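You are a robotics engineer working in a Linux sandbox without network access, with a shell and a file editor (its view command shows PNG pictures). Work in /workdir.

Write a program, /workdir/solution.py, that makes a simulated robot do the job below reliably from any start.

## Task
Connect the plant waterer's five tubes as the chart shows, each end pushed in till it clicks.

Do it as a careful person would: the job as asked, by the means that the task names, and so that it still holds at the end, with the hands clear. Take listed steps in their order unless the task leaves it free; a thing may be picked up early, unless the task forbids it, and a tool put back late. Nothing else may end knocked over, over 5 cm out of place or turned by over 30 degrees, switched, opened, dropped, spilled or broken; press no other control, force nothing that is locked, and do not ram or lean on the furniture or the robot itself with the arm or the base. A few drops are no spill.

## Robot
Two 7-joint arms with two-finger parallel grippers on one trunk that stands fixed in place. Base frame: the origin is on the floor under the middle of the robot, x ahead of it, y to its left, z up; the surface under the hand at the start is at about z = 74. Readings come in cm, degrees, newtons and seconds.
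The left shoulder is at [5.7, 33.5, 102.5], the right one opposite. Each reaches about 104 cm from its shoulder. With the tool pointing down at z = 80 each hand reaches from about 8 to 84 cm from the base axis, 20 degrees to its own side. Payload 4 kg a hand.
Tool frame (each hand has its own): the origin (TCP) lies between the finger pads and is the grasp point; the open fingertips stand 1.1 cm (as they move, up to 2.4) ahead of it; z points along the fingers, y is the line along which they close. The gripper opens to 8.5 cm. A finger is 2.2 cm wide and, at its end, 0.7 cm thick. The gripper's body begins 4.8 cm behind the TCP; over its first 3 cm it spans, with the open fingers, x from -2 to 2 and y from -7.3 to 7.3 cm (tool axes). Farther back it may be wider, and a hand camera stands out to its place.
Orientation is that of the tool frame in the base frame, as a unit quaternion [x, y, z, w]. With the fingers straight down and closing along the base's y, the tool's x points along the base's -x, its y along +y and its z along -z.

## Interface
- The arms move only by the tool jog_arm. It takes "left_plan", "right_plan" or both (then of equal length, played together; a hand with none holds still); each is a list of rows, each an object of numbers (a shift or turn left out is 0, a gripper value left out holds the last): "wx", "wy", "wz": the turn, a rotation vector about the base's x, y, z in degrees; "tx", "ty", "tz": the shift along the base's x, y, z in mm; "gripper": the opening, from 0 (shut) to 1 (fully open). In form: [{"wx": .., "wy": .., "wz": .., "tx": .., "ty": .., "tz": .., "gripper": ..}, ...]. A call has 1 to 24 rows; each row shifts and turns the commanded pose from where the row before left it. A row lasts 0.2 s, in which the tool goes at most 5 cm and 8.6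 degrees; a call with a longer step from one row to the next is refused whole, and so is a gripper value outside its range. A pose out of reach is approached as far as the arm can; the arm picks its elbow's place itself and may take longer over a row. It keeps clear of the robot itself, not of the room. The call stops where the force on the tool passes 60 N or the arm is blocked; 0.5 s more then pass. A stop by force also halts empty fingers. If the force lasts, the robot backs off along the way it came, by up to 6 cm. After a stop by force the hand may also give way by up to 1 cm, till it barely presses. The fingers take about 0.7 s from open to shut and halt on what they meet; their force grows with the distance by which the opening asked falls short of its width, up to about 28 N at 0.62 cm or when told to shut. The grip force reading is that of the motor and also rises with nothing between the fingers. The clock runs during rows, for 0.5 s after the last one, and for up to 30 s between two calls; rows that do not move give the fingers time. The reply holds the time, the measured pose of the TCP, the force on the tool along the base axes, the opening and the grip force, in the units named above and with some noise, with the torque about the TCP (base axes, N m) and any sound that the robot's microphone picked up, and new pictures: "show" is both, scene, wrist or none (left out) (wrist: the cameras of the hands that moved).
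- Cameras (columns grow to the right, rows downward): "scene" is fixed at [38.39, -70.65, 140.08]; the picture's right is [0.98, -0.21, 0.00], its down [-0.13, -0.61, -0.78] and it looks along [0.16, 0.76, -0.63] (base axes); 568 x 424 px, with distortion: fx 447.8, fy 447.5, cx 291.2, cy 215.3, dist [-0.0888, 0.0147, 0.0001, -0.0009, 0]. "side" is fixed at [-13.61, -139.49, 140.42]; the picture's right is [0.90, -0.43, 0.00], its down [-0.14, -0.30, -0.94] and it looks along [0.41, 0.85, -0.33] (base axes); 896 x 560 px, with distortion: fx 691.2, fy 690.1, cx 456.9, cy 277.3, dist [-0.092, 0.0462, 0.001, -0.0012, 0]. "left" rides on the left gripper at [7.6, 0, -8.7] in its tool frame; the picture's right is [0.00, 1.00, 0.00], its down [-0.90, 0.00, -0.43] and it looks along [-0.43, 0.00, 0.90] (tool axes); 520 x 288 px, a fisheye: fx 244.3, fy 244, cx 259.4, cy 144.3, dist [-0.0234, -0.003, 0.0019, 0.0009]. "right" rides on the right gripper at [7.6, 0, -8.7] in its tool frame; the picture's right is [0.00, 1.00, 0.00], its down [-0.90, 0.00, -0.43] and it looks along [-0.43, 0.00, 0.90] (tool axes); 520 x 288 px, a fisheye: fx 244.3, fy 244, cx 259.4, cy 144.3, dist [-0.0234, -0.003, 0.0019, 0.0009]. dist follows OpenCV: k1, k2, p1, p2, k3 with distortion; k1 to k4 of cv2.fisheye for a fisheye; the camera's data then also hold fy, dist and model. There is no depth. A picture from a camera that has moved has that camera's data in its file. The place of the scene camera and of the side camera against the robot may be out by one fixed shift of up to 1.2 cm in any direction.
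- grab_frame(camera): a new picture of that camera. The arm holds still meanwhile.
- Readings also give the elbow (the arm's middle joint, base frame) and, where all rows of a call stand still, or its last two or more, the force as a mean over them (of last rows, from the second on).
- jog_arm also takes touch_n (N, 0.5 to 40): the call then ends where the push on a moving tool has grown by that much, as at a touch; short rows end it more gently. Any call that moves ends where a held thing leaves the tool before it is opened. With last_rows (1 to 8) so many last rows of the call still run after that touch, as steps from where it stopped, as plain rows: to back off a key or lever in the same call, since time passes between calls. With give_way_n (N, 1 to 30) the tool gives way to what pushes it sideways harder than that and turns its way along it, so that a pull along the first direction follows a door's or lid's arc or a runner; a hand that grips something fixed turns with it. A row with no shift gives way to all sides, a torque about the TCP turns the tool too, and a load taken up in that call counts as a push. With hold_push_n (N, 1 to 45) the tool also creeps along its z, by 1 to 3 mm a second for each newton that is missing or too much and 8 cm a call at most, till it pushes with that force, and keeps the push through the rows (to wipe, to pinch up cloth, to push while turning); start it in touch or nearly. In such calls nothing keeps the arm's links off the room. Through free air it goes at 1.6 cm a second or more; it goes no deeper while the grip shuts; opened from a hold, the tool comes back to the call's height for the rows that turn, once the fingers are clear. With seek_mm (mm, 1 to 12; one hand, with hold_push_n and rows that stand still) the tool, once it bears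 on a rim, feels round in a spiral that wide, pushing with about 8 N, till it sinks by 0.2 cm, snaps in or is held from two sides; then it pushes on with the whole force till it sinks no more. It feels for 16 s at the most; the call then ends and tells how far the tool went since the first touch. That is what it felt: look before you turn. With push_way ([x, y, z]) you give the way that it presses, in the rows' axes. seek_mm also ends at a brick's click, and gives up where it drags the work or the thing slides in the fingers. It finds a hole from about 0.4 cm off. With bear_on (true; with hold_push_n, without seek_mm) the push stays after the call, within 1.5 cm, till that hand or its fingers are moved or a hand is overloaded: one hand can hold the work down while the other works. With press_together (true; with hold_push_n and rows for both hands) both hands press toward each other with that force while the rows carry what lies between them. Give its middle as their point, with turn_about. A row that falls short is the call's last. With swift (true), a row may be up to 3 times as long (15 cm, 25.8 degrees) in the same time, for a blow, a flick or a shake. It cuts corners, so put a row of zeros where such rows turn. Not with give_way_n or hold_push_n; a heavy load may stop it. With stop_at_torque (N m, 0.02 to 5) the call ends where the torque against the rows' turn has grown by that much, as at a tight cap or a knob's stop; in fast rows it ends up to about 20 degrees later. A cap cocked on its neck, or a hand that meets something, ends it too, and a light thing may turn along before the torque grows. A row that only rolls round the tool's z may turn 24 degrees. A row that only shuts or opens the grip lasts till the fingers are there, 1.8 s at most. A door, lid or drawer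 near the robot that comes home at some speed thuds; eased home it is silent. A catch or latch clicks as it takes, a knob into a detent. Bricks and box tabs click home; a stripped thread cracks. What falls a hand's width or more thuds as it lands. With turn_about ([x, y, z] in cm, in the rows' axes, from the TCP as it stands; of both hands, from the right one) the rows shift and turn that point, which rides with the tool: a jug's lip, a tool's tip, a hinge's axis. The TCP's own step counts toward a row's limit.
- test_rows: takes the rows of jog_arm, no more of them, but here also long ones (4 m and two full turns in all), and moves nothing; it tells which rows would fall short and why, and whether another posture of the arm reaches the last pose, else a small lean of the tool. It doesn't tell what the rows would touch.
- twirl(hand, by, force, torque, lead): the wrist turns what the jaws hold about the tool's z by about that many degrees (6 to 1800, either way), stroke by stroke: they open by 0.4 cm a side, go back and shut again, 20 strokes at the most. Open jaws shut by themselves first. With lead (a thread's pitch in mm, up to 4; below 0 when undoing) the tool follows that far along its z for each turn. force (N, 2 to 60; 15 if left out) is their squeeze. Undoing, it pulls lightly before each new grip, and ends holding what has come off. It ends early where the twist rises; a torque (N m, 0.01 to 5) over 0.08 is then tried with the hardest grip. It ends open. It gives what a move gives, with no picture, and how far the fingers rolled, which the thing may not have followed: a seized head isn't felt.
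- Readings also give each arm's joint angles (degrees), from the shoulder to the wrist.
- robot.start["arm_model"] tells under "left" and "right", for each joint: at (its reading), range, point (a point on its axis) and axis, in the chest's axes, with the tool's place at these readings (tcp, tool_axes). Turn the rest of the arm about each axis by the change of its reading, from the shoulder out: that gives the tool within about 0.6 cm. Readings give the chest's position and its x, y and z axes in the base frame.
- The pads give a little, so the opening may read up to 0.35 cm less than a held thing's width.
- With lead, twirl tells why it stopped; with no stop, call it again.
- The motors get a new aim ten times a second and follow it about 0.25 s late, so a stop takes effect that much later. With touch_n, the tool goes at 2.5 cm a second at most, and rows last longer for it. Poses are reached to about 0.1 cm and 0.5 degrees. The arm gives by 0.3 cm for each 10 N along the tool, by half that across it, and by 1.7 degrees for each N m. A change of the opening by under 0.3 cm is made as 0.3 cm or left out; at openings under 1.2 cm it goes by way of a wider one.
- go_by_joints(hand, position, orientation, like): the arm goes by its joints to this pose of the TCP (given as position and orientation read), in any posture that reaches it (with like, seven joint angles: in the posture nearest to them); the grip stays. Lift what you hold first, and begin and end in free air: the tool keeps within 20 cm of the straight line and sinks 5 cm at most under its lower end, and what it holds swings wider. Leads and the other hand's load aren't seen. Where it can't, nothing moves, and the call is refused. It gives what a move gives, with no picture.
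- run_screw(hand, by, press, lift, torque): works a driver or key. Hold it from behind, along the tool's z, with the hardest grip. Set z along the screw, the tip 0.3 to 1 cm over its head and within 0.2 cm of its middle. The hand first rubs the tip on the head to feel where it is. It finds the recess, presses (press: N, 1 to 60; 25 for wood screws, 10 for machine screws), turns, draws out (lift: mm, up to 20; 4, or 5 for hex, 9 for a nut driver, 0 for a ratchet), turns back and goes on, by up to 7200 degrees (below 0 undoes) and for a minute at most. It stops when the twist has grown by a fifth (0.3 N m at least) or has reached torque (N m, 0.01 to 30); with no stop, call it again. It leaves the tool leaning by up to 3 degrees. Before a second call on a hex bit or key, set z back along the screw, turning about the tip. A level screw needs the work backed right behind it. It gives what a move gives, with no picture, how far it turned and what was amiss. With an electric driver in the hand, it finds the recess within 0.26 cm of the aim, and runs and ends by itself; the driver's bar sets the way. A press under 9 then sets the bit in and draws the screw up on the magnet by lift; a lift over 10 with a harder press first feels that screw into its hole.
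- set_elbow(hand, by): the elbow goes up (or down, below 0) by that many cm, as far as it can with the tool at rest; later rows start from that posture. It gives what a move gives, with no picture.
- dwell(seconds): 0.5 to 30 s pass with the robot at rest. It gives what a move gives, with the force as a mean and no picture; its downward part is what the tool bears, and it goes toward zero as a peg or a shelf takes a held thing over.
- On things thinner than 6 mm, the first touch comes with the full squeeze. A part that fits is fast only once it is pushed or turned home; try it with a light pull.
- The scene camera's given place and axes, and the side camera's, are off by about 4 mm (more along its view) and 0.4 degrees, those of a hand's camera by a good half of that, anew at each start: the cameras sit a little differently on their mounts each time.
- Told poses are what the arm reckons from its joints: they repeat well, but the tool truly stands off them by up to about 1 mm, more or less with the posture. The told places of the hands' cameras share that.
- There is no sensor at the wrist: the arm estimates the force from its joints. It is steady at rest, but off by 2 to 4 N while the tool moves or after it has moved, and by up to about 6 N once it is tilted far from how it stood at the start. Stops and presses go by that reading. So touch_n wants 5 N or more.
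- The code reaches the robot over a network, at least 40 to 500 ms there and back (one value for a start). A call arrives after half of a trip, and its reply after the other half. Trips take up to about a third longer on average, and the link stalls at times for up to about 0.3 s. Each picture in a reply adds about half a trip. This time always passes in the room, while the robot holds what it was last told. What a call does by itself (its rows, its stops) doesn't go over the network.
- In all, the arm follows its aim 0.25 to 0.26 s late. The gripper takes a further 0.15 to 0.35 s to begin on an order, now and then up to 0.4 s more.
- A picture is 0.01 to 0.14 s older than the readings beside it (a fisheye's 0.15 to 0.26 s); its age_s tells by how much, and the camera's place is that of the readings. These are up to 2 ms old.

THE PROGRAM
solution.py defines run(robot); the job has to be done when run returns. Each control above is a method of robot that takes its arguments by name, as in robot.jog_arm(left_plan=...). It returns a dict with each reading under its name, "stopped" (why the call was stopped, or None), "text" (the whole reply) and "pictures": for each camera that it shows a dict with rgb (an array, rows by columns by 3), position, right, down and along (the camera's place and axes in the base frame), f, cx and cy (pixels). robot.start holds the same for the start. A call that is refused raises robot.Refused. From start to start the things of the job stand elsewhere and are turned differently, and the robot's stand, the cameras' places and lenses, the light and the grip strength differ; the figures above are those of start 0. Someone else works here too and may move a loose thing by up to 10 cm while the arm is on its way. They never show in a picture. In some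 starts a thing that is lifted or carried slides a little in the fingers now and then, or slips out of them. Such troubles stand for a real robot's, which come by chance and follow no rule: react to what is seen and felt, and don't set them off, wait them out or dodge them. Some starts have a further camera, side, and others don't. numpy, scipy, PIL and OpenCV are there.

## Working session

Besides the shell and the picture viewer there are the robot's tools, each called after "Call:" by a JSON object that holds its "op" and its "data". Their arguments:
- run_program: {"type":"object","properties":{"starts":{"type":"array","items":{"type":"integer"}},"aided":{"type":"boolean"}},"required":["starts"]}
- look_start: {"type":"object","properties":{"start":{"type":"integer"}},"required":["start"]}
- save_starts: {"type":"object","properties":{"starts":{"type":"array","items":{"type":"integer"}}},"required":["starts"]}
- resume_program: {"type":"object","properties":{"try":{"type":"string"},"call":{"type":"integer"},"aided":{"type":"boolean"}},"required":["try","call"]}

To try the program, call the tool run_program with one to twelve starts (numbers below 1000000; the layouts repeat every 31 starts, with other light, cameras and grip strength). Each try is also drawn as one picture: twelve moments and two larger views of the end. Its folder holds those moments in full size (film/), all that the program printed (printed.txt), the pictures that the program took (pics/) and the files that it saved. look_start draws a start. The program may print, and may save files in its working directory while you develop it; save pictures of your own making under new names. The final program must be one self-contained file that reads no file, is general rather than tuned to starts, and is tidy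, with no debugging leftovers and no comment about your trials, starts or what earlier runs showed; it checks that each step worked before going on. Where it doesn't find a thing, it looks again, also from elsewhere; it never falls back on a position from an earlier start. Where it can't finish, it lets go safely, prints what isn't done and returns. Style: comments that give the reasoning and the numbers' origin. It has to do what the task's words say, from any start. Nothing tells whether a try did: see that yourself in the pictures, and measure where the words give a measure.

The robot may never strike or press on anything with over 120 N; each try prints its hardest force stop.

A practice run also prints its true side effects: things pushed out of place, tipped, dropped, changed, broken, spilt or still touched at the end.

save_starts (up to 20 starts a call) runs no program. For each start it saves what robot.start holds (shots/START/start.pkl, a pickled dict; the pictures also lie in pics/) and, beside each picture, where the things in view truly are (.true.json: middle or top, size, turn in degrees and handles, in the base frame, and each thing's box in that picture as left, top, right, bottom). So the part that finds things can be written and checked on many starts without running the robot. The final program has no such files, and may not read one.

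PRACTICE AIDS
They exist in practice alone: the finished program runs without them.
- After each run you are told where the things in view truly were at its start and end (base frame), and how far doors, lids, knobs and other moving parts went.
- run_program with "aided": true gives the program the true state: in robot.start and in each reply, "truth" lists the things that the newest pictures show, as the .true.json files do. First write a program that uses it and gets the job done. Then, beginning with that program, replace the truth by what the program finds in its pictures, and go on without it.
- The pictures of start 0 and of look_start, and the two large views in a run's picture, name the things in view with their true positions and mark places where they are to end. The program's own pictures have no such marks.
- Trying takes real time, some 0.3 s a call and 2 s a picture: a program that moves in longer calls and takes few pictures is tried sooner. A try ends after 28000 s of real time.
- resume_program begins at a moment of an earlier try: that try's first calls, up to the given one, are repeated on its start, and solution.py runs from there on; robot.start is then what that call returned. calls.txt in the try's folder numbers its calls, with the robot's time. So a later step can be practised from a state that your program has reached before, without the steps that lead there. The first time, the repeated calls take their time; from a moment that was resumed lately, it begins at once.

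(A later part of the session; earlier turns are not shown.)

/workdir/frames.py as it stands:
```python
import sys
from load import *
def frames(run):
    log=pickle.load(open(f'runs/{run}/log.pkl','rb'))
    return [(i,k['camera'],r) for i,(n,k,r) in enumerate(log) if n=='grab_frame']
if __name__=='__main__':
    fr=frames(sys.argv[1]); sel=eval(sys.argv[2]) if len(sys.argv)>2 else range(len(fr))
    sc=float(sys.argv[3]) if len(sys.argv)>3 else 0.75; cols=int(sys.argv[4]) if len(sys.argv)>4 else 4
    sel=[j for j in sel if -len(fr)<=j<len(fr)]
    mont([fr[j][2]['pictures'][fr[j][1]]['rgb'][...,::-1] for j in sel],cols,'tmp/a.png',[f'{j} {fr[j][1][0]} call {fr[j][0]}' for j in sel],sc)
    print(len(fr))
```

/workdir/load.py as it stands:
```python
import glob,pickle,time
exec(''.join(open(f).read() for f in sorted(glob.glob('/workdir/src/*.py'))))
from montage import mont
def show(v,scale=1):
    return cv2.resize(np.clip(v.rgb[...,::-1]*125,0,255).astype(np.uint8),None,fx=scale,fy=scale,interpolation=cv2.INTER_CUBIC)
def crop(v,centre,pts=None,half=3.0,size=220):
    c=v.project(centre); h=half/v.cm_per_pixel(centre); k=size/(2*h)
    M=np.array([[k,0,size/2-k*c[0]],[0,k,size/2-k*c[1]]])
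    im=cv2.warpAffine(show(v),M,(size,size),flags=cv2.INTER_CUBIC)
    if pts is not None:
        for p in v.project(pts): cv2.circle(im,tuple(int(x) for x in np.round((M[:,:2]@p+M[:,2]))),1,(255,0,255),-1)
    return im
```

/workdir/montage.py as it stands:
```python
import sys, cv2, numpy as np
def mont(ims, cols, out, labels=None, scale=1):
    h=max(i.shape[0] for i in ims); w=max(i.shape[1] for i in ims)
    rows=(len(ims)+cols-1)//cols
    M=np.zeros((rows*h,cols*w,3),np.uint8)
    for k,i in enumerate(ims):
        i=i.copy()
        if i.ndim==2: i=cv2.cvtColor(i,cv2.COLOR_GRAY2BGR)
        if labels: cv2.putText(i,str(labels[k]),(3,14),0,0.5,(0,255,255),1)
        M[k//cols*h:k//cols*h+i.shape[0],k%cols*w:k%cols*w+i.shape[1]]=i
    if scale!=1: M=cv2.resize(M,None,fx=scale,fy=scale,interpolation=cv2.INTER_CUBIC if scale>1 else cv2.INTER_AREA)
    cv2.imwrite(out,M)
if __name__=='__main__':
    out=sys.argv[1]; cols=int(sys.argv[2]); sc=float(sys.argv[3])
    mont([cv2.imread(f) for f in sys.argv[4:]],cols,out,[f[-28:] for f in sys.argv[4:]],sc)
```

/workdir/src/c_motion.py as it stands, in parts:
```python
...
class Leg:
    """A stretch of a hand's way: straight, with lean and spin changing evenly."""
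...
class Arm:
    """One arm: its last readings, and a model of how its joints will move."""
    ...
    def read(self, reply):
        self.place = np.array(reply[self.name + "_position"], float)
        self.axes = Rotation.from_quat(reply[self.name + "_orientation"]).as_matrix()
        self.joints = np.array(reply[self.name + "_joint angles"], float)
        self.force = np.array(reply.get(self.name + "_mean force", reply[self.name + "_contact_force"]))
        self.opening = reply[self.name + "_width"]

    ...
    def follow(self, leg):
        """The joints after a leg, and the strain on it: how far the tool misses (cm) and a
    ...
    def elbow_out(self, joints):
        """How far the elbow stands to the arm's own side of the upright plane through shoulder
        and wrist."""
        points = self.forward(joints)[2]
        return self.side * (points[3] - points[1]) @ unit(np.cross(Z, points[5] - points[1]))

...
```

Call:
{"op": "run_program", "data": {"starts": [0,2,6,14], "aided": true}}

```text
start 0: the program ran to its end; ended at 134 s after 73 calls; force stops 0; side effects: wt red tube a is still touched; wt red tube b is still touched; wt red tube is still touched; picture: runs/010_start0/film.png
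truly, at the start (base frame, cm): blue tube middle [51.4, 34.1, 74.4]; blue tube connector middle [61.3, 33.8, 74.7], turned -113.0 degrees; blue tube connector middle [59.6, 29.7, 74.7], turned -113.0 degrees; black tube middle [44.3, 21.4, 74.4]; black tube connector middle [53.5, 24.5, 74.7], turned -85.0 degrees; black tube connector middle [53.9, 20.1, 74.7], turned -85.0 degrees; green tube middle [37.8, 13.8, 74.4]; green tube connector middle [47.0, 16.7, 74.7], turned -86.0 degrees; green tube connector middle [47.4, 12.3, 74.7], turned -86.0 degrees; red tube middle [38.6, -17.4, 74.4]; red tube connector middle [48.2, -16.2, 74.7], turned -96.0 degrees; red tube connector middle [47.8, -20.6, 74.7], turned -96.0 degrees; yellow tube middle [44.1, -24.4, 74.4]; yellow tube connector middle [53.4, -26.9, 74.7], turned -118.0 degrees; yellow tube connector middle [51.4, -30.8, 74.7], turned -118.0 degrees; dip tube middle [55.2, 40.5, 79.9], turned 90.0 degrees
truly, at the end (base frame, cm): blue tube middle [51.4, 34.1, 74.4]; blue tube connector middle [61.3, 33.8, 74.7], turned -113.0 degrees; blue tube connector middle [59.6, 29.7, 74.7], turned -113.0 degrees; black tube middle [44.3, 21.4, 74.4]; black tube connector middle [53.5, 24.5, 74.7], turned -85.0 degrees; black tube connector middle [53.9, 20.1, 74.7], turned -85.0 degrees; green tube middle [37.8, 13.8, 74.4]; green tube connector middle [47.0, 16.7, 74.7], turned -86.0 degrees; green tube connector middle [47.4, 12.3, 74.7], turned -86.0 degrees; red tube middle [53.4, -1.1, 92.5]; red tube connector middle [48.2, -0.3, 101.2], turned 70.0 degrees; red tube connector middle [56.6, 1.3, 76.0], turned 28.0 degrees; yellow tube middle [44.1, -24.4, 74.4]; yellow tube connector middle [53.4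, -26.9, 74.7], turned -118.0 degrees; yellow tube connector middle [51.4, -30.8, 74.7], turned -118.0 degrees; drip pump middle [48.7, -1.2, 76.8], turned -92.0 degrees
                                                                                                                                                                                                                                                                                                                                                                                                                                                                                                                                                                                                                                                                                                                                                                                                                                                                                                                                                                                                                                                                                                                                                                                                                                                                                                                                                                                                                                                                                                                                                                                                                                                                                                                                                                                                                                                                                                                                                                                                                                                                                                                                                                                                                                                                                                                      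                                                                                                                                                                                                                                                 
real 283 sim 133.8 calls 73

start 2: the program ran to its end; ended at 82 s after 50 calls; force stops 0; side effects: wt red tube a is still touched; wt red tube is still touched; picture: runs/010_start2/film.png
truly, at the start (base frame, cm): blue tube middle [38.9, 27.1, 74.4]; blue tube connector middle [48.5, 28.1, 74.7], turned -98.0 degrees; blue tube connector middle [48.0, 23.7, 74.7], turned -97.0 degrees; black tube middle [36.5, 17.7, 74.4]; black tube connector middle [45.9, 20.2, 74.7], turned -89.0 degrees; black tube connector middle [46.0, 15.7, 74.7], turned -89.0 degrees; green tube middle [35.5, 8.1, 74.4]; green tube connector middle [44.7, 11.3, 74.7], turned -84.0 degrees; green tube connector middle [45.1, 6.9, 74.7], turned -84.0 degrees; red tube middle [38.7, -24.2, 74.4]; red tube connector middle [47.8, -20.7, 74.7], turned -83.0 degrees; red tube connector middle [48.3, -25.1, 74.7], turned -83.0 degrees; yellow tube middle [27.8, -37.8, 74.3]; yellow tube connector middle [36.3, -33.2, 74.7], turned -75.0 degrees; yellow tube connector middle [37.4, -37.4, 74.7], turned -75.0 degrees; sealed water tank middle [58.9, 18.7, 79.6], turned -103.0 degrees
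truly, at the end (base frame, cm): blue tube middle [38.9, 27.1, 74.4]; blue tube connector middle [48.5, 28.1, 74.7], turned -98.0 degrees; blue tube connector middle [48.0, 23.7, 74.7], turned -97.0 degrees; black tube middle [36.5, 17.7, 74.4]; black tube connector middle [45.9, 20.2, 74.7], turned -89.0 degrees; black tube connector middle [46.0, 15.7, 74.7], turned -89.0 degrees; green tube middle [35.5, 8.1, 74.4]; green tube connector middle [44.7, 11.3, 74.7], turned -84.0 degrees; green tube connector middle [45.1, 6.9, 74.7], turned -84.0 degrees; red tube middle [50.7, -3.1, 115.3]; red tube connector middle [49.8, 6.1, 115.7], turned 178.0 degrees; red tube connector middle [49.4, -0.2, 103.2], turned -120.0 degrees; yellow tube middle [27.8, -37.8, 74.3]; yellow tube connector middle [36.3, -33.2, 74.7], turned -75.0 degrees; yellow tube connector middle [37.4, -37.4, 74.7], turned -75.0 degrees; drip pump middle [44.2, -6.8, 76.8], turned -89.0 degrees
                                                                                                                                                                                                                                                                                                                                                                                                                                                                                                                                                                                                                                                                                                                                                                                                                                                                                                                                                                                                                                                                                                                                                                                                                                                                                                                                                                                                                                                                          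                                                                                                                                                                                                                                                                                                                                                                                                                                                                                                                                                                                                                                                                                                                                                                                                                                                                                                                                                                                                                                                                                              
real 144 sim 81.9 calls 50

start 6: the program ran to its end; ended at 150 s after 72 calls; force stops 0; side effects: wt red tube a is still touched; wt red tube b is still touched; picture: runs/010_start6/film.png
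truly, at the start (base frame, cm): blue tube middle [38.9, 28.6, 74.4]; blue tube connector middle [48.5, 28.6, 74.7], turned -103.0 degrees; blue tube connector middle [47.5, 24.3, 74.7], turned -103.0 degrees; black tube middle [33.7, 18.1, 74.4]; black tube connector middle [43.3, 19.2, 74.7], turned -97.0 degrees; black tube connector middle [42.8, 14.9, 74.7], turned -97.0 degrees; green tube middle [34.3, 10.8, 74.4]; green tube connector middle [44.0, 10.7, 74.7], turned -104.0 degrees; green tube connector middle [42.9, 6.4, 74.7], turned -104.0 degrees; red tube middle [38.8, -20.8, 74.4]; red tube connector middle [48.5, -20.9, 74.7], turned -104.0 degrees; red tube connector middle [47.4, -25.2, 74.7], turned -104.0 degrees; yellow tube middle [38.3, -32.0, 74.4]; yellow tube connector middle [47.9, -30.9, 74.7], turned -97.0 degrees; yellow tube connector middle [47.4, -35.2, 74.7], turned -97.0 degrees; herb trough middle [59.1, -9.9, 79.6], turned -92.0 degrees
truly, at the end (base frame, cm): blue tube middle [38.9, 28.6, 74.4]; blue tube connector middle [48.5, 28.6, 74.7], turned -103.0 degrees; blue tube connector middle [47.5, 24.3, 74.7], turned -103.0 degrees; black tube middle [33.7, 18.1, 74.4]; black tube connector middle [43.3, 19.2, 74.7], turned -97.0 degrees; black tube connector middle [42.8, 14.9, 74.7], turned -97.0 degrees; green tube middle [34.3, 10.8, 74.4]; green tube connector middle [44.0, 10.7, 74.7], turned -104.0 degrees; green tube connector middle [42.9, 6.4, 74.7], turned -104.0 degrees; red tube middle [53.3, -4.6, 97.9]; red tube connector middle [56.4, -4.2, 82.6], turned 163.0 degrees; red tube connector middle [45.6, -1.7, 101.5], turned -141.0 degrees; yellow tube middle [38.3, -32.0, 74.4]; yellow tube connector middle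 [47.9, -30.9, 74.7], turned -97.0 degrees; yellow tube connector middle [47.4, -35.2, 74.7], turned -97.0 degrees; herb trough middle [58.6, -10.8, 79.6], turned -90.0 degrees
                                                                                                                                                                                                                                                                                                                                                                                                                                                                                                                                                                                                                                                                                                                                                                                                                                                                                                                                                                                                                                                                                                                                                                                                                                                                                                                                                                                                                                                                                                                                                                                                                                                                                                                                                                                                                                                                                                                                                                                                                                                                                                                                                                                                                                                                                                               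                                                                                                                                                                                                                                                        
real 327 sim 149.5 calls 72

start 14: the program ran to its end; ended at 161 s after 72 calls; force stops 0; side effects: wt red tube a is still touched; wt red tube b is still touched; picture: runs/010_start14/film.png
truly, at the start (base frame, cm): blue tube middle [36.8, 17.9, 74.5]; blue tube connector middle [46.1, 21.4, 74.7], turned -81.0 degrees; blue tube connector middle [46.2, 16.8, 74.8], turned -82.0 degrees; black tube middle [46.2, 16.6, 74.4]; black tube connector middle [55.7, 18.1, 74.7], turned -94.0 degrees; black tube connector middle [55.4, 13.9, 74.7], turned -93.0 degrees; green tube middle [31.7, 7.5, 74.2]; green tube connector middle [40.8, 10.9, 74.7], turned -83.0 degrees; green tube connector middle [41.3, 6.5, 74.7], turned -83.0 degrees; red tube middle [43.7, -24.7, 74.4]; red tube connector middle [52.6, -21.0, 74.7], turned -81.0 degrees; red tube connector middle [53.3, -25.4, 74.7], turned -81.0 degrees; yellow tube middle [41.9, -39.8, 74.4]; yellow tube connector middle [49.0, -33.1, 74.7], turned -60.0 degrees; yellow tube connector middle [51.2, -36.9, 74.7], turned -60.0 degrees; drip pump middle [50.1, -6.8, 76.8], turned -100.0 degrees
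truly, at the end (base frame, cm): blue tube middle [36.8, 17.9, 74.5]; blue tube connector middle [46.1, 21.4, 74.7], turned -81.0 degrees; blue tube connector middle [46.2, 16.8, 74.8], turned -82.0 degrees; black tube middle [46.2, 16.6, 74.4]; black tube connector middle [55.7, 18.1, 74.7], turned -94.0 degrees; black tube connector middle [55.4, 13.9, 74.7], turned -93.0 degrees; green tube middle [31.7, 7.5, 74.2]; green tube connector middle [40.8, 10.9, 74.7], turned -83.0 degrees; green tube connector middle [41.3, 6.5, 74.7], turned -83.0 degrees; red tube middle [57.7, -4.3, 97.9]; red tube connector middle [48.9, -2.4, 102.1], turned 68.0 degrees; red tube connector middle [62.6, -3.8, 82.6], turned 26.0 degrees; yellow tube middle [41.9, -39.8, 74.4]; yellow tube connector middle [49.0, -33.1, 74.7], turned -60.0 degrees; yellow tube connector middle [51.2, -36.9, 74.7], turned -60.0 degrees; herb trough middle [63.9, -10.7, 79.6], turned -92.0 degrees
                                                                                                                                                                                                                                                                                                                                                                                                                                                                                                                                                                                                                                                                                                                                                                                                                                                                                                                                                                                                                                                                                                                                                                                                                                                                                                                                                                                                                                                                           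                                                                                                                                                                                                                                                                                                                                                                                                                                                                                                                                                                                                                                                                                                                                                                                                                                                                                                                                                                                                                                                                                            
real 317 sim 161.1 calls 72
```

```bash
cd /workdir && cat > pr.sh <<'EOF'
#!/bin/bash
# pr.sh RUN [grep pattern]
grep -v '^ *$' runs/$1/printed.txt | grep -E "${2:-.}" | cut -c1-${W:-250}
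EOF
chmod +x pr.sh; ./pr.sh 010_start0; echo; ./pr.sh 010_start2 | tail -22
```

```text
[8 6s] mount [-0.12  0.19 -0.02] 0.91
[8 6s] mount [ 0.12 -0.2  -0.08] 0.92
[8 6s] pump 0.78 [49.3 -1.1 79. ] -3.0
[8 6s] trough 0.78 [63.  -7.1 81.2] -3.0
[8 6s] tank 0.67 [65.2 19.1 84.6] -12.0
[10 10s] found {'red': [(array([ 48. , -16.4]), 1.0, 0.0), (array([ 47.55, -20.9 ]), 0.98, 0.09), (array([ 43.8 , -20.45]), 0.51, 0.14)], 'yellow': [(array([ 51.3 , -30.95]), 1.0, 0.0), (array([ 53.4 , -27.05]), 1.0, 0.0), (array([ 49.8 , -24.95]), 0
[17 24s] near 1.0 [ 48.18 -16.36  74.65] [ 0.99 -0.12  0.07] 1.0 true [ 48.2 -16.2  74.7]
[20 28s] picked r [ 48.17 -16.35  76.7 ] F[ 0.1  -0.18 -0.28] w1.4 q[  0  47 -33 104  38  40 118] [-0.03 -0.05  2.  ]
[28 44s] viewed l [ 43.66  10.68 112.48] F[3.  0.3 0.5] w8.52 q[ -40   18  -62   92  -19   67 -106] | r [ 38.86  -0.25 121.24] F[-0.6 -1.2 -2.5] w1.4 q[-66 -32 -78  74 -24  81 -19] [-0.06 -0.02  1.98]
[28 44s] hanging [ 48.    0.  102.5] 1.0 [ 47.54   3.86 102.55] [-0.33  0.04 -0.94] 1.0 true [ 47.6   4.1 102.7]
[32 47s] close 1.0 [ 47.59   4.18 102.83] [-0.32  0.02 -0.95] 1.0 true [ 47.6   4.1 102.7]
[35 51s] between [-0.03 -0.2  -0.2 ] 1.0 true [ 0.01 -0.08 -0.13]
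[36 52s] took l [ 48.11   5.18 104.49] F[2.18 0.22 0.46] w1.4 q[ -15   39  -51   77   -8   74 -124] [0.11 0.   1.94] true [ 0.14 -0.05  2.17]
[37 54s] swap l [ 49.76   5.84 117.51] F[ 1.2  0.3 -1.3] w1.4 q[  22   36  -33   36   22  114 -144] | r [ 39.89  -2.63 107.51] F[-0.7 -0.2  0.4] w1.4 q[-64 -36 -81 100 -29  58 -13] [0.16 0.01 2.22]
[45 68s] viewed l [ 49.77   5.86 117.5 ] F[ 1.5  0.6 -1.3] w1.4 q[  22   36  -33   36   22  114 -144] | r [ 37.72  -7.82 113.63] F[ 0.6 -1.3 -0.7] w8.52 q[ -63  -38  -61   96  -36   75 -176] [ 0.14 -0.01  2.21]
[45 68s] hanging [ 51.38  -1.62 102.5 ] 1.0 [51.36 -1.22 99.64] [-0.18  0.28 -0.94] 1.0 true [ 48.4  -2.1 102. ]
[49 71s] close 0.53 [ 48.3   -2.16 102.07] [-0.03  0.33 -0.94] 0.81 true [ 48.4  -2.1 102. ]
[52 74s] between [ 0.32  0.11 -0.17] 0.97 true [ 0.1   0.06 -0.07]
[53 76s] took r [ 47.43  -2.76 103.64] F[-1.4  -0.03 -1.15] w1.4 q[ -80  -35  -85  113  -69   46 -156] [ 0.09 -0.    1.89] true [0.09 0.03 1.93]
[54 78s] over l [ 55.33   3.2  111.88] F[0.  0.9 0.9] w1.4 q[  10   40  -42   44   15   96 -135] | r [ 47.22  -0.91 103.67] F[-0.7  0.1  0.1] w1.4 q[ -78  -36  -89  107  -54   43 -174] [0.17 0.05 2.19] [ 0.14 -0.01  1.97]
[62 81s] port [63.22 -2.98 81.8 ] [63.76 -2.81 81.8 ] 0.99
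[62 81s] port [49.5   2.71 79.6 ] [49.93  2.43 79.59] 0.9
[67 86s] hover l [ 57.43   2.17 106.05] F[ 1.4  0.8 -0.1] w1.4 q[   5   43  -43   53   12   84 -130] | r [ 47.22  -0.74 102.96] F[-0.1 -0.1  0.1] w1.4 q[ -78  -36  -91  107  -53   41 -176] [ 0.21 -0.04  2.19] [0.15 0.04 1.97]
[68 89s] pushed left [-6.48  5.15 17.21] [ 0.7 -0.5  1.2] -0.1 0 [0.16 0.   2.15]
[69 102s] sought [-6.43  5.1   9.21] [1.23 0.8  0.58]
[70 106s] pushed left [-6.5   5.12  5.98] [1.9 1.3 0.5] -0.1 0 [0.21 0.03 2.21]
[71 118s] sought [-6.46  5.18 -2.01] [0.96 0.53 0.14]
[72 122s] pushed left [-6.49  5.16 -5.22] [ 1.3 -0.3  0.3] -0.1 0 [0.14 0.01 2.13]
   [73 133.8] jog_arm stopped: stopped in row 4 (left hand): it sank and bears again, or is held from two sides; the commanded pose is now the measured one | ['the left tool went since the first touch: [-0.91, -0.44, -1.3]']
[73 134s] sought [-7.15  4.77 -7.6 ] [-0.24  1.65  7.81]
Traceback (most recent call last):
  File "solution.py", line 1012, in run
    try: _run(spy)
         ~~~~^^^^^
  File "solution.py", line 982, in run
    job.connect()
    ~~~~~~~~~~~^^
  File "solution.py", line 970, in connect
    self.plug_in()
    ~~~~~~~~~~~~^^
  File "solution.py", line 937, in plug_in
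    self.push_home(arm, port)
    ~~~~~~~~~~~~~~^^^^^^^^^^^
  File "solution.py", line 958, in push_home
    raise Mishap("the plug didn't click")
<run_path>.Mishap: the plug didn't click
real 283 sim 133.8 calls 73

[29 52s] viewed l [ 43.67  10.63 112.44] F[-0.2  0.7  0.3] w8.52 q[ -43   20  -68   91  -14   66 -110] | r [ 38.82  -0.28 121.32] F[-1.2 -0.3 -2.9] w1.39 q[-67 -34 -76  74 -26  82 -17] [-0.23 -0.05  1.97]
[29 52s] hanging [ 48.    0.  102.5] 1.0 [ 48.21  -4.35 102.12] [-0.3  -0.13 -0.94] 1.0 true [ 48.3  -4.1 102.1]
[33 56s] close 1.0 [ 48.24  -4.32 102.12] [-0.31 -0.12 -0.94] 1.0 true [ 48.3  -4.1 102.1]
[36 60s] between [0.04 0.11 0.07] 0.97 true [ 0.06  0.22 -0.02]
[37 62s] took l [ 48.67  -3.12 103.6 ] F[0.45 0.31 0.95] w1.39 q[ -12   44  -55   79  -10   61 -126] [0.12 0.   1.9 ] true [ 0.26 -0.03  1.75]
[38 65s] swap l [ 49.93   5.79 117.5 ] F[ 0.3 -1.  -0.5] w1.39 q[  23   37  -33   35   23  115 -143] | r [ 39.87  -2.61 107.52] F[-1.3 -0.8 -1.8] w1.39 q[-64 -37 -80 100 -30  58 -12] [0.31 0.05 1.72]
[46 78s] viewed l [ 49.91   5.76 117.48] F[-0.2 -0.8  0.6] w1.39 q[  23   37  -33   35   23  114 -143] | r [ 36.68  -7.93 113.96] F[-1.6 -0.5 -2.4] w8.52 q[ -64  -38  -61   95  -36   80 -175] [ 0.25 -0.04  1.8 ]
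[46 78s] hanging [ 51.38  -1.62 102.5 ] 1.0 [ 51.     0.67 100.26] [-0.33  0.22 -0.92] 1.0 true [ 46.2  -1.2 104.2]
Traceback (most recent call last):
  File "solution.py", line 1012, in run
    try: _run(spy)
         ~~~~^^^^^
  File "solution.py", line 982, in run
    job.connect()
    ~~~~~~~~~~~^^
  File "solution.py", line 966, in connect
    self.take_hanging(self.other(holders[0]))
    ~~~~~~~~~~~~~~~~~^^^^^^^^^^^^^^^^^^^^^^^^
  File "solution.py", line 874, in take_hanging
    raise Mishap("the hanging plug has moved")
<run_path>.Mishap: the hanging plug has moved
real 144 sim 81.9 calls 50
```

View /workdir/runs/010_start0/film.png

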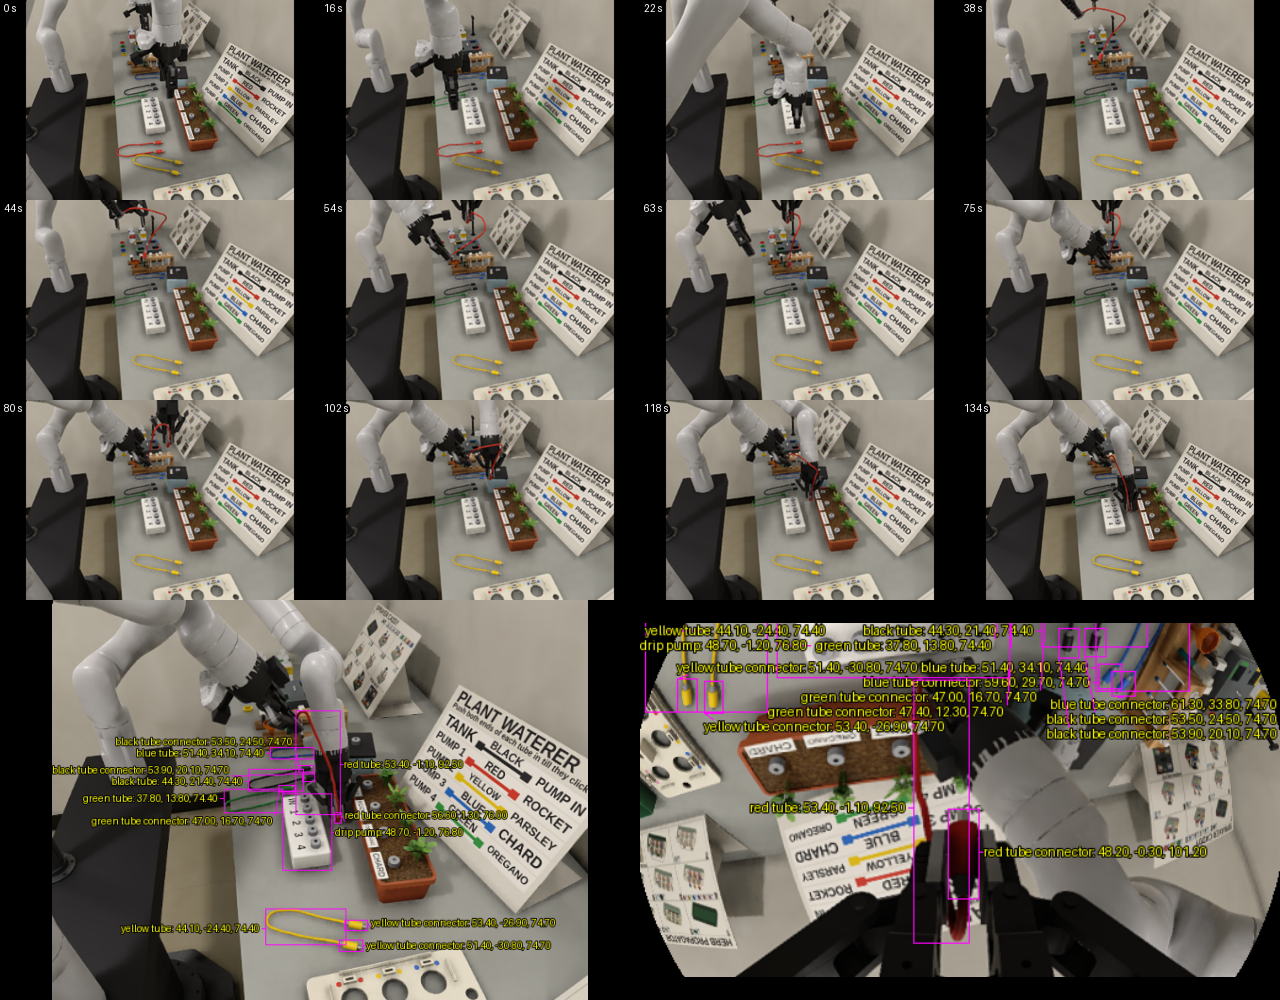

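```bash
cd /workdir && cat > calls.py <<'EOF'
import sys,pickle,numpy as np
np.set_printoptions(precision=1,suppress=True,linewidth=200)
log=pickle.load(open(f'runs/{sys.argv[1]}/log.pkl','rb'))
for i in range(int(sys.argv[2]),min(int(sys.argv[3])+1,len(log))):
    n,k,r=log[i]
    if n=='grab_frame': continue
    who=[a for a in('left','right') if a+'_plan' in k or k.get('hand')==a]
    ex=[l for l in r['text'].split('\n') if not l.startswith(('left_','right_','chest','time_s')) and 'joints allow' not in l]
    print(i,r['time_s'],n[:5],*[f"{a[0]} n{len(k.get(a+'_plan',[]))} {np.array(r[a+'_position'])} q{np.round(r[a+'_joint angles']).astype(int)} F{np.array(r[a+'_contact_force'])}" for a in who],ex or '')
EOF
python3 calls.py 010_start0 1 67 | cut -c1-420
```

```text
1 2.0 jog_a l n7 [ 38.  16. 109.] q[-19  14 -59  90  12  83 139] F[ 2.3  0.6 -1.6] 
2 3.6 jog_a r n5 [ 37.9 -16.  109. ] q[-17  13 -56  90  11  83 140] F[-0.2 -1.6 -0.6] 
3 4.6 jog_a l n2 [ 38.  16. 109.] q[-19  14 -59  90  12  83 139] F[ 1.5  1.  -1. ] r n2 [ 38. -16. 109.] q[-17  13 -56  90  11  83 140] F[ 0.1 -0.4 -0.7] 
6 6.4 jog_a l n4 [ 38.  16. 109.] q[-27  -9 -55 107   4  59 149] F[ 1.5  0.9 -1.3] r n4 [ 38. -16. 109.] q[-23  -8 -53 106   5  60 148] F[-0.8 -0.4 -0.3] 
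9 9.8 jog_a r n4 [ 40.4 -21.2 102.7] q[-22  15 -52  99  12  72 148] F[-1.3 -1.   0.2] 
11 16.1 jog_a l n24 [ 40.8  23.6 112.5] q[-69   4 -76  93 -10  77 -13] F[ 0.7 -0.3 -0.3] 
12 18.9 jog_a l n11 [ 42.1  26.8 114. ] q[-52  12 -56  85 -10  87 -95] F[1.1 0.2 0.6] 
13 20.9 jog_a r n4 [ 48.  -16.3 100.6] q[ -7  28 -45  86  20  74 130] F[-0.2 -0.6 -0.8] 
14 22.4 jog_a r n5 [ 48.4 -13.9  84.7] q[  0  41 -38  98  30  52 120] F[ 1.   1.3 -0.8] 
16 23.8 jog_a r n3 [ 47.5 -18.9  84.7] q[ -7  38 -39 104  30  49 124] F[ 0.1 -1.1 -0.4] 
18 25.5 jog_a r n3 [ 48.2 -16.3  79.2] q[ -1  45 -35 103  36  44 120] F[-0.3 -0.5 -1.2] 
19 27.3 jog_a r n6 [ 48.2 -16.4  76.7] q[  0  47 -33 104  38  40 118] F[ 0.1 -0.1 -0.5] 
20 28.5 jog_a r n1 [ 48.2 -16.4  76.7] q[  0  47 -33 104  38  40 118] F[ 0.3 -0.3 -0.3] 
21 31.2 jog_a r n10 [ 48.2 -16.4 102.8] q[ -8  28 -47  83  21  79 133] F[-0.3 -0.2 -1.6] 
22 33.5 jog_a r n8 [ 40. -24. 120.] q[-46   4 -47  79 -17  94 148] F[-1.2 -1.3 -0.7] 
23 38.1 jog_a r n20 [ 38.9  -0.2 121.2] q[-66 -32 -78  74 -24  81 -19] F[-1.3 -1.  -1.4] 
24 40.0 jog_a l n6 [ 51.5  10.9 112.5] q[ -28   29  -56   77   -9   72 -111] F[1.6 2.3 1.5] 
25 42.6 dwell 
27 44.0 jog_a l n3 [ 43.7  10.7 112.5] q[ -40   18  -62   92  -19   67 -106] F[3.  0.3 0.5] 
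29 45.7 jog_a l n4 [ 47.4   8.1 110.2] q[ -17   36  -51   70   -9   85 -124] F[-0.2 -0.4  1.4] 
31 47.2 jog_a l n3 [ 52.1   8.4 108.6] q[ -14   42  -50   62   -6   87 -124] F[ 0.1 -0.6  2.8] 
33 49.0 jog_a l n2 [ 49.4   7.9 108.5] q[ -17   38  -51   70   -9   82 -123] F[ 1.5 -0.2  0.2] 
34 50.6 jog_a l n5 [ 48.1   5.2 104.4] q[ -15   39  -51   77   -8   74 -124] F[2.3 0.3 0.4] 
36 52.2 jog_a l n1 [ 48.1   5.2 104.5] q[ -15   39  -51   77   -8   74 -124] F[2.2 0.1 0.4] 
37 54.5 jog_a l n8 [ 49.8   5.8 117.5] q[  22   36  -33   36   22  114 -144] F[ 1.2  0.3 -1.3] r n8 [ 39.9  -2.6 107.5] q[-64 -36 -81 100 -29  58 -13] F[-0.7 -0.2  0.4] 
38 56.2 jog_a r n1 [ 39.9  -2.6 107.5] q[-64 -36 -81 100 -29  58 -13] F[-0.6 -0.4  0.4] 
39 57.6 jog_a r n4 [ 35.5 -11.1 114.5] q[-43 -31 -56 102 -20  66 -10] F[-1.   0.2  0.1] 
40 62.9 jog_a r n23 [ 35.5 -11.  114.5] q[ -64  -36  -58   95  -34   84 -171] F[-0.2  1.2 -0.3] 
41 63.9 jog_a r n4 [ 36.5  -8.3 114. ] q[ -64  -38  -61   95  -36   80 -175] F[ 0.  -0.9 -0.4] ["right hand out of reach, approached as far as the arm can: row 2 (row 2: the arm would meet the robot's body; short by 3.8 cm and 4.0 degrees)"]
42 66.5 dwell 
44 67.7 jog_a r n3 [ 37.7  -7.8 113.6] q[ -63  -38  -61   96  -36   75 -176] F[ 0.6 -1.3 -0.7] ["right hand out of reach, approached as far as the arm can: row 2 (row 2: the arm would meet the robot's body; short by 2.4 cm and 6.0 degrees)"]
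46 69.4 jog_a r n4 [ 48.3  -6.3 106.2] q[ -90  -32  -86  103  -57   62 -160] F[-1.3 -0.1 -0.9] 
48 71.0 jog_a r n3 [ 47.7  -1.4 107.6] q[ -87  -35  -85   98  -58   64 -167] F[-0.3 -0.6 -2. ] 
50 72.9 jog_a r n3 [ 44.6  -4.4 107.6] q[ -70  -33  -73  113  -61   51 -162] F[-1.1  0.7 -0.9] 
51 74.5 jog_a r n5 [ 47.3  -2.7 103.6] q[ -80  -35  -85  113  -69   46 -156] F[-2.   0.3 -1.5] 
53 76.1 jog_a r n1 [ 47.4  -2.8 103.6] q[ -80  -35  -85  113  -69   46 -156] F[-1.  -0.1 -1.2] 
54 78.3 jog_a l n12 [ 55.3   3.2 111.9] q[  10   40  -42   44   15   96 -135] F[0.  0.9 0.9] r n12 [ 47.2  -0.9 103.7] q[ -78  -36  -89  107  -54   43 -174] F[-0.7  0.1  0.1] ["right hand out of reach, approached as far as the arm can: row 5 (row 5: the arm would meet the robot's body; short by 0.4 cm and 2.0 degrees)"]
57 79.8 jog_a l n14 [ 56.5   2.8 109.2] q[   7   41  -43   48   14   90 -133] F[ 1.5  0.6 -0.3] r n14 [ 47.2  -0.7 103.1] q[ -78  -36  -91  107  -53   41 -176] F[-0.2  0.4  0.2] ["right hand out of reach, approached as far as the arm can: row 2 (row 2: the arm would meet the robot's body; short by 1.4 cm and 1.0 degrees)"]
60 80.9 jog_a l n12 [ 56.8   2.7 108.4] q[   6   42  -43   50   13   88 -132] F[0.9 0.7 0.5] r n12 [ 47.2  -0.7 103.1] q[ -78  -36  -91  107  -53   41 -176] F[-0.1  0.1  0.3] ["right hand out of reach, approached as far as the arm can: row 1 (row 1: the arm would meet the robot's body; short by 0.7 cm and 1.0 degrees)"]
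63 82.1 jog_a l n24 [ 56.9   2.5 107.8] q[   6   42  -43   50   13   88 -132] F[ 1.9 -0.8  0.2] r n24 [ 47.2  -0.7 102.9] q[ -78  -36  -91  108  -53   41 -176] F[-0.1 -0.2  0.2] ["right hand out of reach, approached as far as the arm can: row 1 (row 1: the arm would meet the robot's body; short by 0.3 cm and 0.0 degrees)"]
64 82.9 jog_a l n1 [ 57.1   2.5 107.4] q[   6   42  -43   51   13   86 -131] F[ 0.7 -0.3 -0.3] r n1 [ 47.2  -0.7 103. ] q[ -78  -36  -91  108  -53   41 -176] F[-0.1 -0.1  0.1] ["right hand out of reach, approached as far as the arm can: row 1 (row 1: the arm would meet the robot's body; short by 0.4 cm and 0.0 degrees)"]
65 83.7 jog_a l n24 [ 57.2   2.4 107. ] q[   5   42  -43   52   13   85 -131] F[ 0.2 -0.5  0.4] r n24 [ 47.2  -0.7 103. ] q[ -78  -36  -91  108  -53   41 -176] F[-0.1 -0.1  0.1] ["right hand out of reach, approached as far as the arm can: row 1 (row 1: the arm would meet the robot's body; short by 0.4 cm and 0.0 degrees)"]
66 84.7 jog_a l n1 [ 57.4   2.3 106.5] q[   5   42  -43   53   12   84 -130] F[1.  1.  0.5] r n1 [ 47.2  -0.7 103. ] q[ -78  -36  -91  108  -53   41 -176] F[-0.1 -0.1  0.2] ["right hand out of reach, approached as far as the arm can: row 1 (row 1: the arm would meet the robot's body; short by 0.4 cm and 0.0 degrees)"]
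67 85.5 jog_a l n24 [ 57.4   2.2 106. ] q[   5   43  -43   53   12   84 -130] F[ 1.4  0.8 -0.1] r n24 [ 47.2  -0.7 103. ] q[ -78  -36  -91  107  -53   41 -176] F[-0.1 -0.1  0.1] ["right hand out of reach, approached as far as the arm can: row 1 (row 1: the arm would meet the robot's body; short by 0.4 cm and 0.0 degrees)"]
```

```bash
cd /workdir && cat > t20.py <<'EOF'
from load import *
import sys
np.set_printoptions(precision=0,suppress=True,linewidth=200)
log=pickle.load(open(f'runs/{sys.argv[1]}/log.pkl','rb')); A={n:Arm(n,log[0][2]) for n in('left','right')}
for i,(n,k,r) in enumerate(log[:int(sys.argv[2])]):
    if 'left_position' not in r or i==0: continue
    for nm,a in A.items():
        rows=k.get(nm+'_plan'); pred=None
        if rows and len(rows)>3:
            p,ax=a.pose
            for w in rows:
                p=p+np.array([w.get(c,0) for c in('tx','ty','tz')])/10; ax=Rotation.from_rotvec([w.get(c,0) for c in('wx','wy','wz')],degrees=True).as_matrix()@ax
                a.joints,_=a.follow(Leg(a.pose,(p,ax))); a.place,a.axes=p,ax
            pred=a.joints.copy()
        a.read(r)
        if pred is not None or (n=='go_by_joints' and k['hand']==nm): print(i,n[:3],r['time_s'],nm[0],a.place,a.joints,'out %.0f'%a.elbow_out(a.joints),'pred err',None if pred is None else pred-a.joints)
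EOF
python3 t20.py 010_start0 54; python3 t20.py 010_start2 24; ./pr.sh 010_start14 'hanging|close|took|between'; ./pr.sh 010_start6 'hanging|close|took|between'
```

```text
1 jog 2.0 l [ 38.  16. 109.] [-19.  14. -59.  90.  12.  83. 139.] out 7 pred err [-0.  0. -0.  0. -0.  0.  0.]
2 jog 3.6 r [ 38. -16. 109.] [-17.  13. -56.  90.  11.  83. 140.] out 6 pred err [-0.  0. -0. -0.  0.  0. -0.]
6 jog 6.4 l [ 38.  16. 109.] [-27.  -9. -55. 107.   4.  59. 149.] out -6 pred err [-2. -0. -1.  0. -1.  0.  1.]
6 jog 6.4 r [ 38. -16. 109.] [-23.  -8. -53. 106.   5.  60. 148.] out -6 pred err [-1. -1. -1.  0. -1. -0.  1.]
9 jog 9.8 r [ 40. -21. 103.] [-22.  15. -52.  99.  12.  72. 148.] out 7 pred err [-0.  0. -1.  0.  1.  0. -1.]
11 jog 16.1 l [ 41.  24. 113.] [-69.   4. -76.  93. -10.  77. -13.] out 2 pred err [ 3. -1.  4.  0. -1.  0.  1.]
12 jog 18.9 l [ 42.  27. 114.] [-52.  12. -56.  85. -10.  87. -95.] out 6 pred err [-1.  0. -1.  0.  0.  0. -0.]
13 jog 20.9 r [ 48. -16. 101.] [ -7.  28. -45.  86.  20.  74. 130.] out 10 pred err [-0. -0. -0.  0.  0.  0. -0.]
14 jog 22.4 r [ 48. -14.  85.] [  0.  41. -38.  98.  30.  52. 120.] out 11 pred err [ 0. -0.  0.  0. -0. -0. -0.]
19 jog 27.3 r [ 48. -16.  77.] [  0.  47. -33. 104.  38.  40. 118.] out 12 pred err [-0.  0. -0. -0. -0.  0.  0.]
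21 jog 31.2 r [ 48. -16. 103.] [ -8.  28. -47.  83.  21.  79. 133.] out 10 pred err [-0. -0.  0.  0. -0. -1.  0.]
22 jog 33.5 r [ 40. -24. 120.] [-46.   4. -47.  79. -17.  94. 148.] out 2 pred err [-1.  0. -1. -0.  0.  0. -0.]
23 jog 38.1 r [ 39.  -0. 121.] [-66. -32. -78.  74. -24.  81. -19.] out -19 pred err [ 83.  47.  16.  -0.  65.   8. -53.]
24 jog 40.0 l [ 52.  11. 112.] [ -28.   29.  -56.   77.   -9.   72. -111.] out 11 pred err [ 0. -0.  0.  0. -0. -0. -0.]
29 jog 45.7 l [ 47.   8. 110.] [ -17.   36.  -51.   70.   -9.   85. -124.] out 11 pred err [-1.  0. -1.  1.  0. -1. -0.]
34 jog 50.6 l [ 48.   5. 104.] [ -15.   39.  -51.   77.   -8.   74. -124.] out 13 pred err [ 0. -0.  1. -0. -1.  0.  1.]
37 jog 54.5 l [ 50.   6. 118.] [  22.   36.  -33.   36.   22.  114. -144.] out 5 pred err [-0.  0. -2.  0.  2.  0. -0.]
37 jog 54.5 r [ 40.  -3. 108.] [-64. -36. -81. 100. -29.  58. -13.] out -22 pred err [ 0.  0.  0. -0. -0.  0.  0.]
39 jog 57.6 r [ 36. -11. 114.] [-43. -31. -56. 102. -20.  66. -10.] out -22 pred err [ 0.  0. -0. -0.  0.  0. -0.]
40 jog 62.9 r [ 35. -11. 115.] [ -64.  -36.  -58.   95.  -34.   84. -171.] out -24 pred err [-22. -20.  18.   0. -20.  25.  24.]
41 jog 63.9 r [ 36.  -8. 114.] [ -64.  -38.  -61.   95.  -36.   80. -175.] out -24 pred err [ -8. -19.   3.  -3. -20.   0.   1.]
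46 jog 69.4 r [ 48.  -6. 106.] [ -90.  -32.  -86.  103.  -57.   62. -160.] out -20 pred err [ 1.  3. -3.  0.  3. -4. -2.]
51 jog 74.5 r [ 47.  -3. 104.] [ -80.  -35.  -85.  113.  -69.   46. -156.] out -22 pred err [-0.  0. -0. -0.  0. -0. -0.]
2 jog 2.7 r [ 38. -16. 109.] [-21.  15. -63.  90.  14.  84. 138.] out 8 pred err [-0.  0. -0. -0.  0.  0. -0.]
6 jog 5.7 l [ 38.  16. 109.] [ -1.  -6. -36. 107.  10.  60. 141.] out -3 pred err [-0. -0. -0.  0. -0. -0.  0.]
6 jog 5.7 r [ 38. -16. 109.] [-34. -11. -60. 106.   0.  60. 153.] out -8 pred err [ 1. -0.  1.  0. -0. -0.  0.]
9 go_ 9.9 r [ 36. -26. 103.] [-56.  13. -80. 107.  13.  71. 152.] out 8 pred err None
12 go_ 24.7 l [ 42.  27. 114.] [-57.  14. -63.  85.  -7.  86. -97.] out 8 pred err None
14 jog 27.3 r [ 48. -25. 101.] [-30.  32. -66.  90.  30.  77. 151.] out 15 pred err [ 0.  0.  0. -0. -0.  0. -0.]
15 jog 29.0 r [ 48. -23.  85.] [-21.  43. -54. 105.  43.  55. 137.] out 17 pred err [ 0.  0. -0.  0.  0. -0. -0.]
20 jog 34.2 r [ 48. -25.  77.] [-19.  50. -45. 109.  52.  44. 131.] out 16 pred err [-0.  0. -0. -0. -0.  1.  1.]
22 jog 38.1 r [ 48. -25. 103.] [-30.  31. -65.  87.  28.  80. 151.] out 14 pred err [ 0.  0. -0.  0.  0. -0. -1.]
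23 jog 40.4 r [ 40. -24. 120.] [-67.   9. -75.  79. -11.  92. 141.] out 5 pred err [-0.  0. -1. -0.  1.  0. -0.]
[29 56s] hanging [ 48.    0.  102.5] 1.0 [ 47.56   4.1  102.78] [-0.33  0.04 -0.94] 0.98 true [ 47.6   4.2 102.8]
[33 60s] close 1.0 [ 47.54   4.12 102.8 ] [-0.33  0.03 -0.94] 1.0 true [ 47.6   4.2 102.8]
[36 64s] between [-0.   -0.17 -0.07] 1.0 true [0.06 0.08 0.  ]
[37 66s] took l [ 48.05   5.05 104.43] F[-1.18  0.02  2.15] w1.41 q[ -16   41  -55   76   -5   74 -126] [0.15 0.   1.9 ] true [ 0.24 -0.01  1.9 ]
[46 83s] hanging [ 51.38  -1.62 102.5 ] 1.0 [ 49.91  -1.55 101.04] [-0.06  0.29 -0.95] 1.0 true [ 48.5  -1.9 102.3]
[50 87s] close 1.0 [ 48.41  -1.91 102.25] [-0.02  0.29 -0.96] 0.95 true [ 48.5  -1.9 102.3]
[53 91s] between [ 0.24  0.01 -0.06] 0.97 true [0.09 0.01 0.05]
[54 93s] took r [ 47.46  -2.49 103.9 ] F[-0.36  0.    0.81] w1.41 q[ -79  -36  -84  112  -66   46 -159] [ 0.16 -0.    1.95] true [0.16 0.02 1.94]
[29 51s] hanging [ 48.    0.  102.5] 1.0 [ 48.61  -4.01 102.2 ] [-0.31 -0.1  -0.95] 1.0 true [ 48.6  -3.8 102.2]
[33 54s] close 1.0 [ 48.68  -3.82 102.33] [-0.3  -0.12 -0.95] 1.0 true [ 48.6  -3.8 102.2]
[36 59s] between [ 0.09 -0.04 -0.15] 0.91 true [-0.08  0.02 -0.13]
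[37 60s] took l [ 49.17  -2.66 103.79] F[0.34 0.98 0.94] w1.39 q[ -12   44  -55   78   -9   62 -126] [ 0.15 -0.    1.91] true [ 0.28 -0.09  2.02]
[46 76s] hanging [ 51.38  -1.62 102.5 ] 1.0 [ 48.65  -0.22 101.74] [-0.14  0.27 -0.95] 1.0 true [ 46.1  -1.3 103.8]
[50 79s] close 0.68 [ 46.03  -1.28 103.75] [-0.03  0.3  -0.95] 1.0 true [ 46.1  -1.3 103.8]
[53 82s] between [ 0.3   0.13 -0.12] 1.0 true [ 0.07 -0.02  0.05]
[54 84s] took r [ 45.14  -1.83 105.39] F[-0.13 -0.05  1.2 ] w1.39 q[ -72  -35  -80  112  -61   47 -165] [ 0.18 -0.    1.89] true [ 0.18 -0.07  2.01]
```

```bash
cd /workdir && python3 frames.py 010_start2 'range(7,16)' 0.75 4
```

```text
16
```

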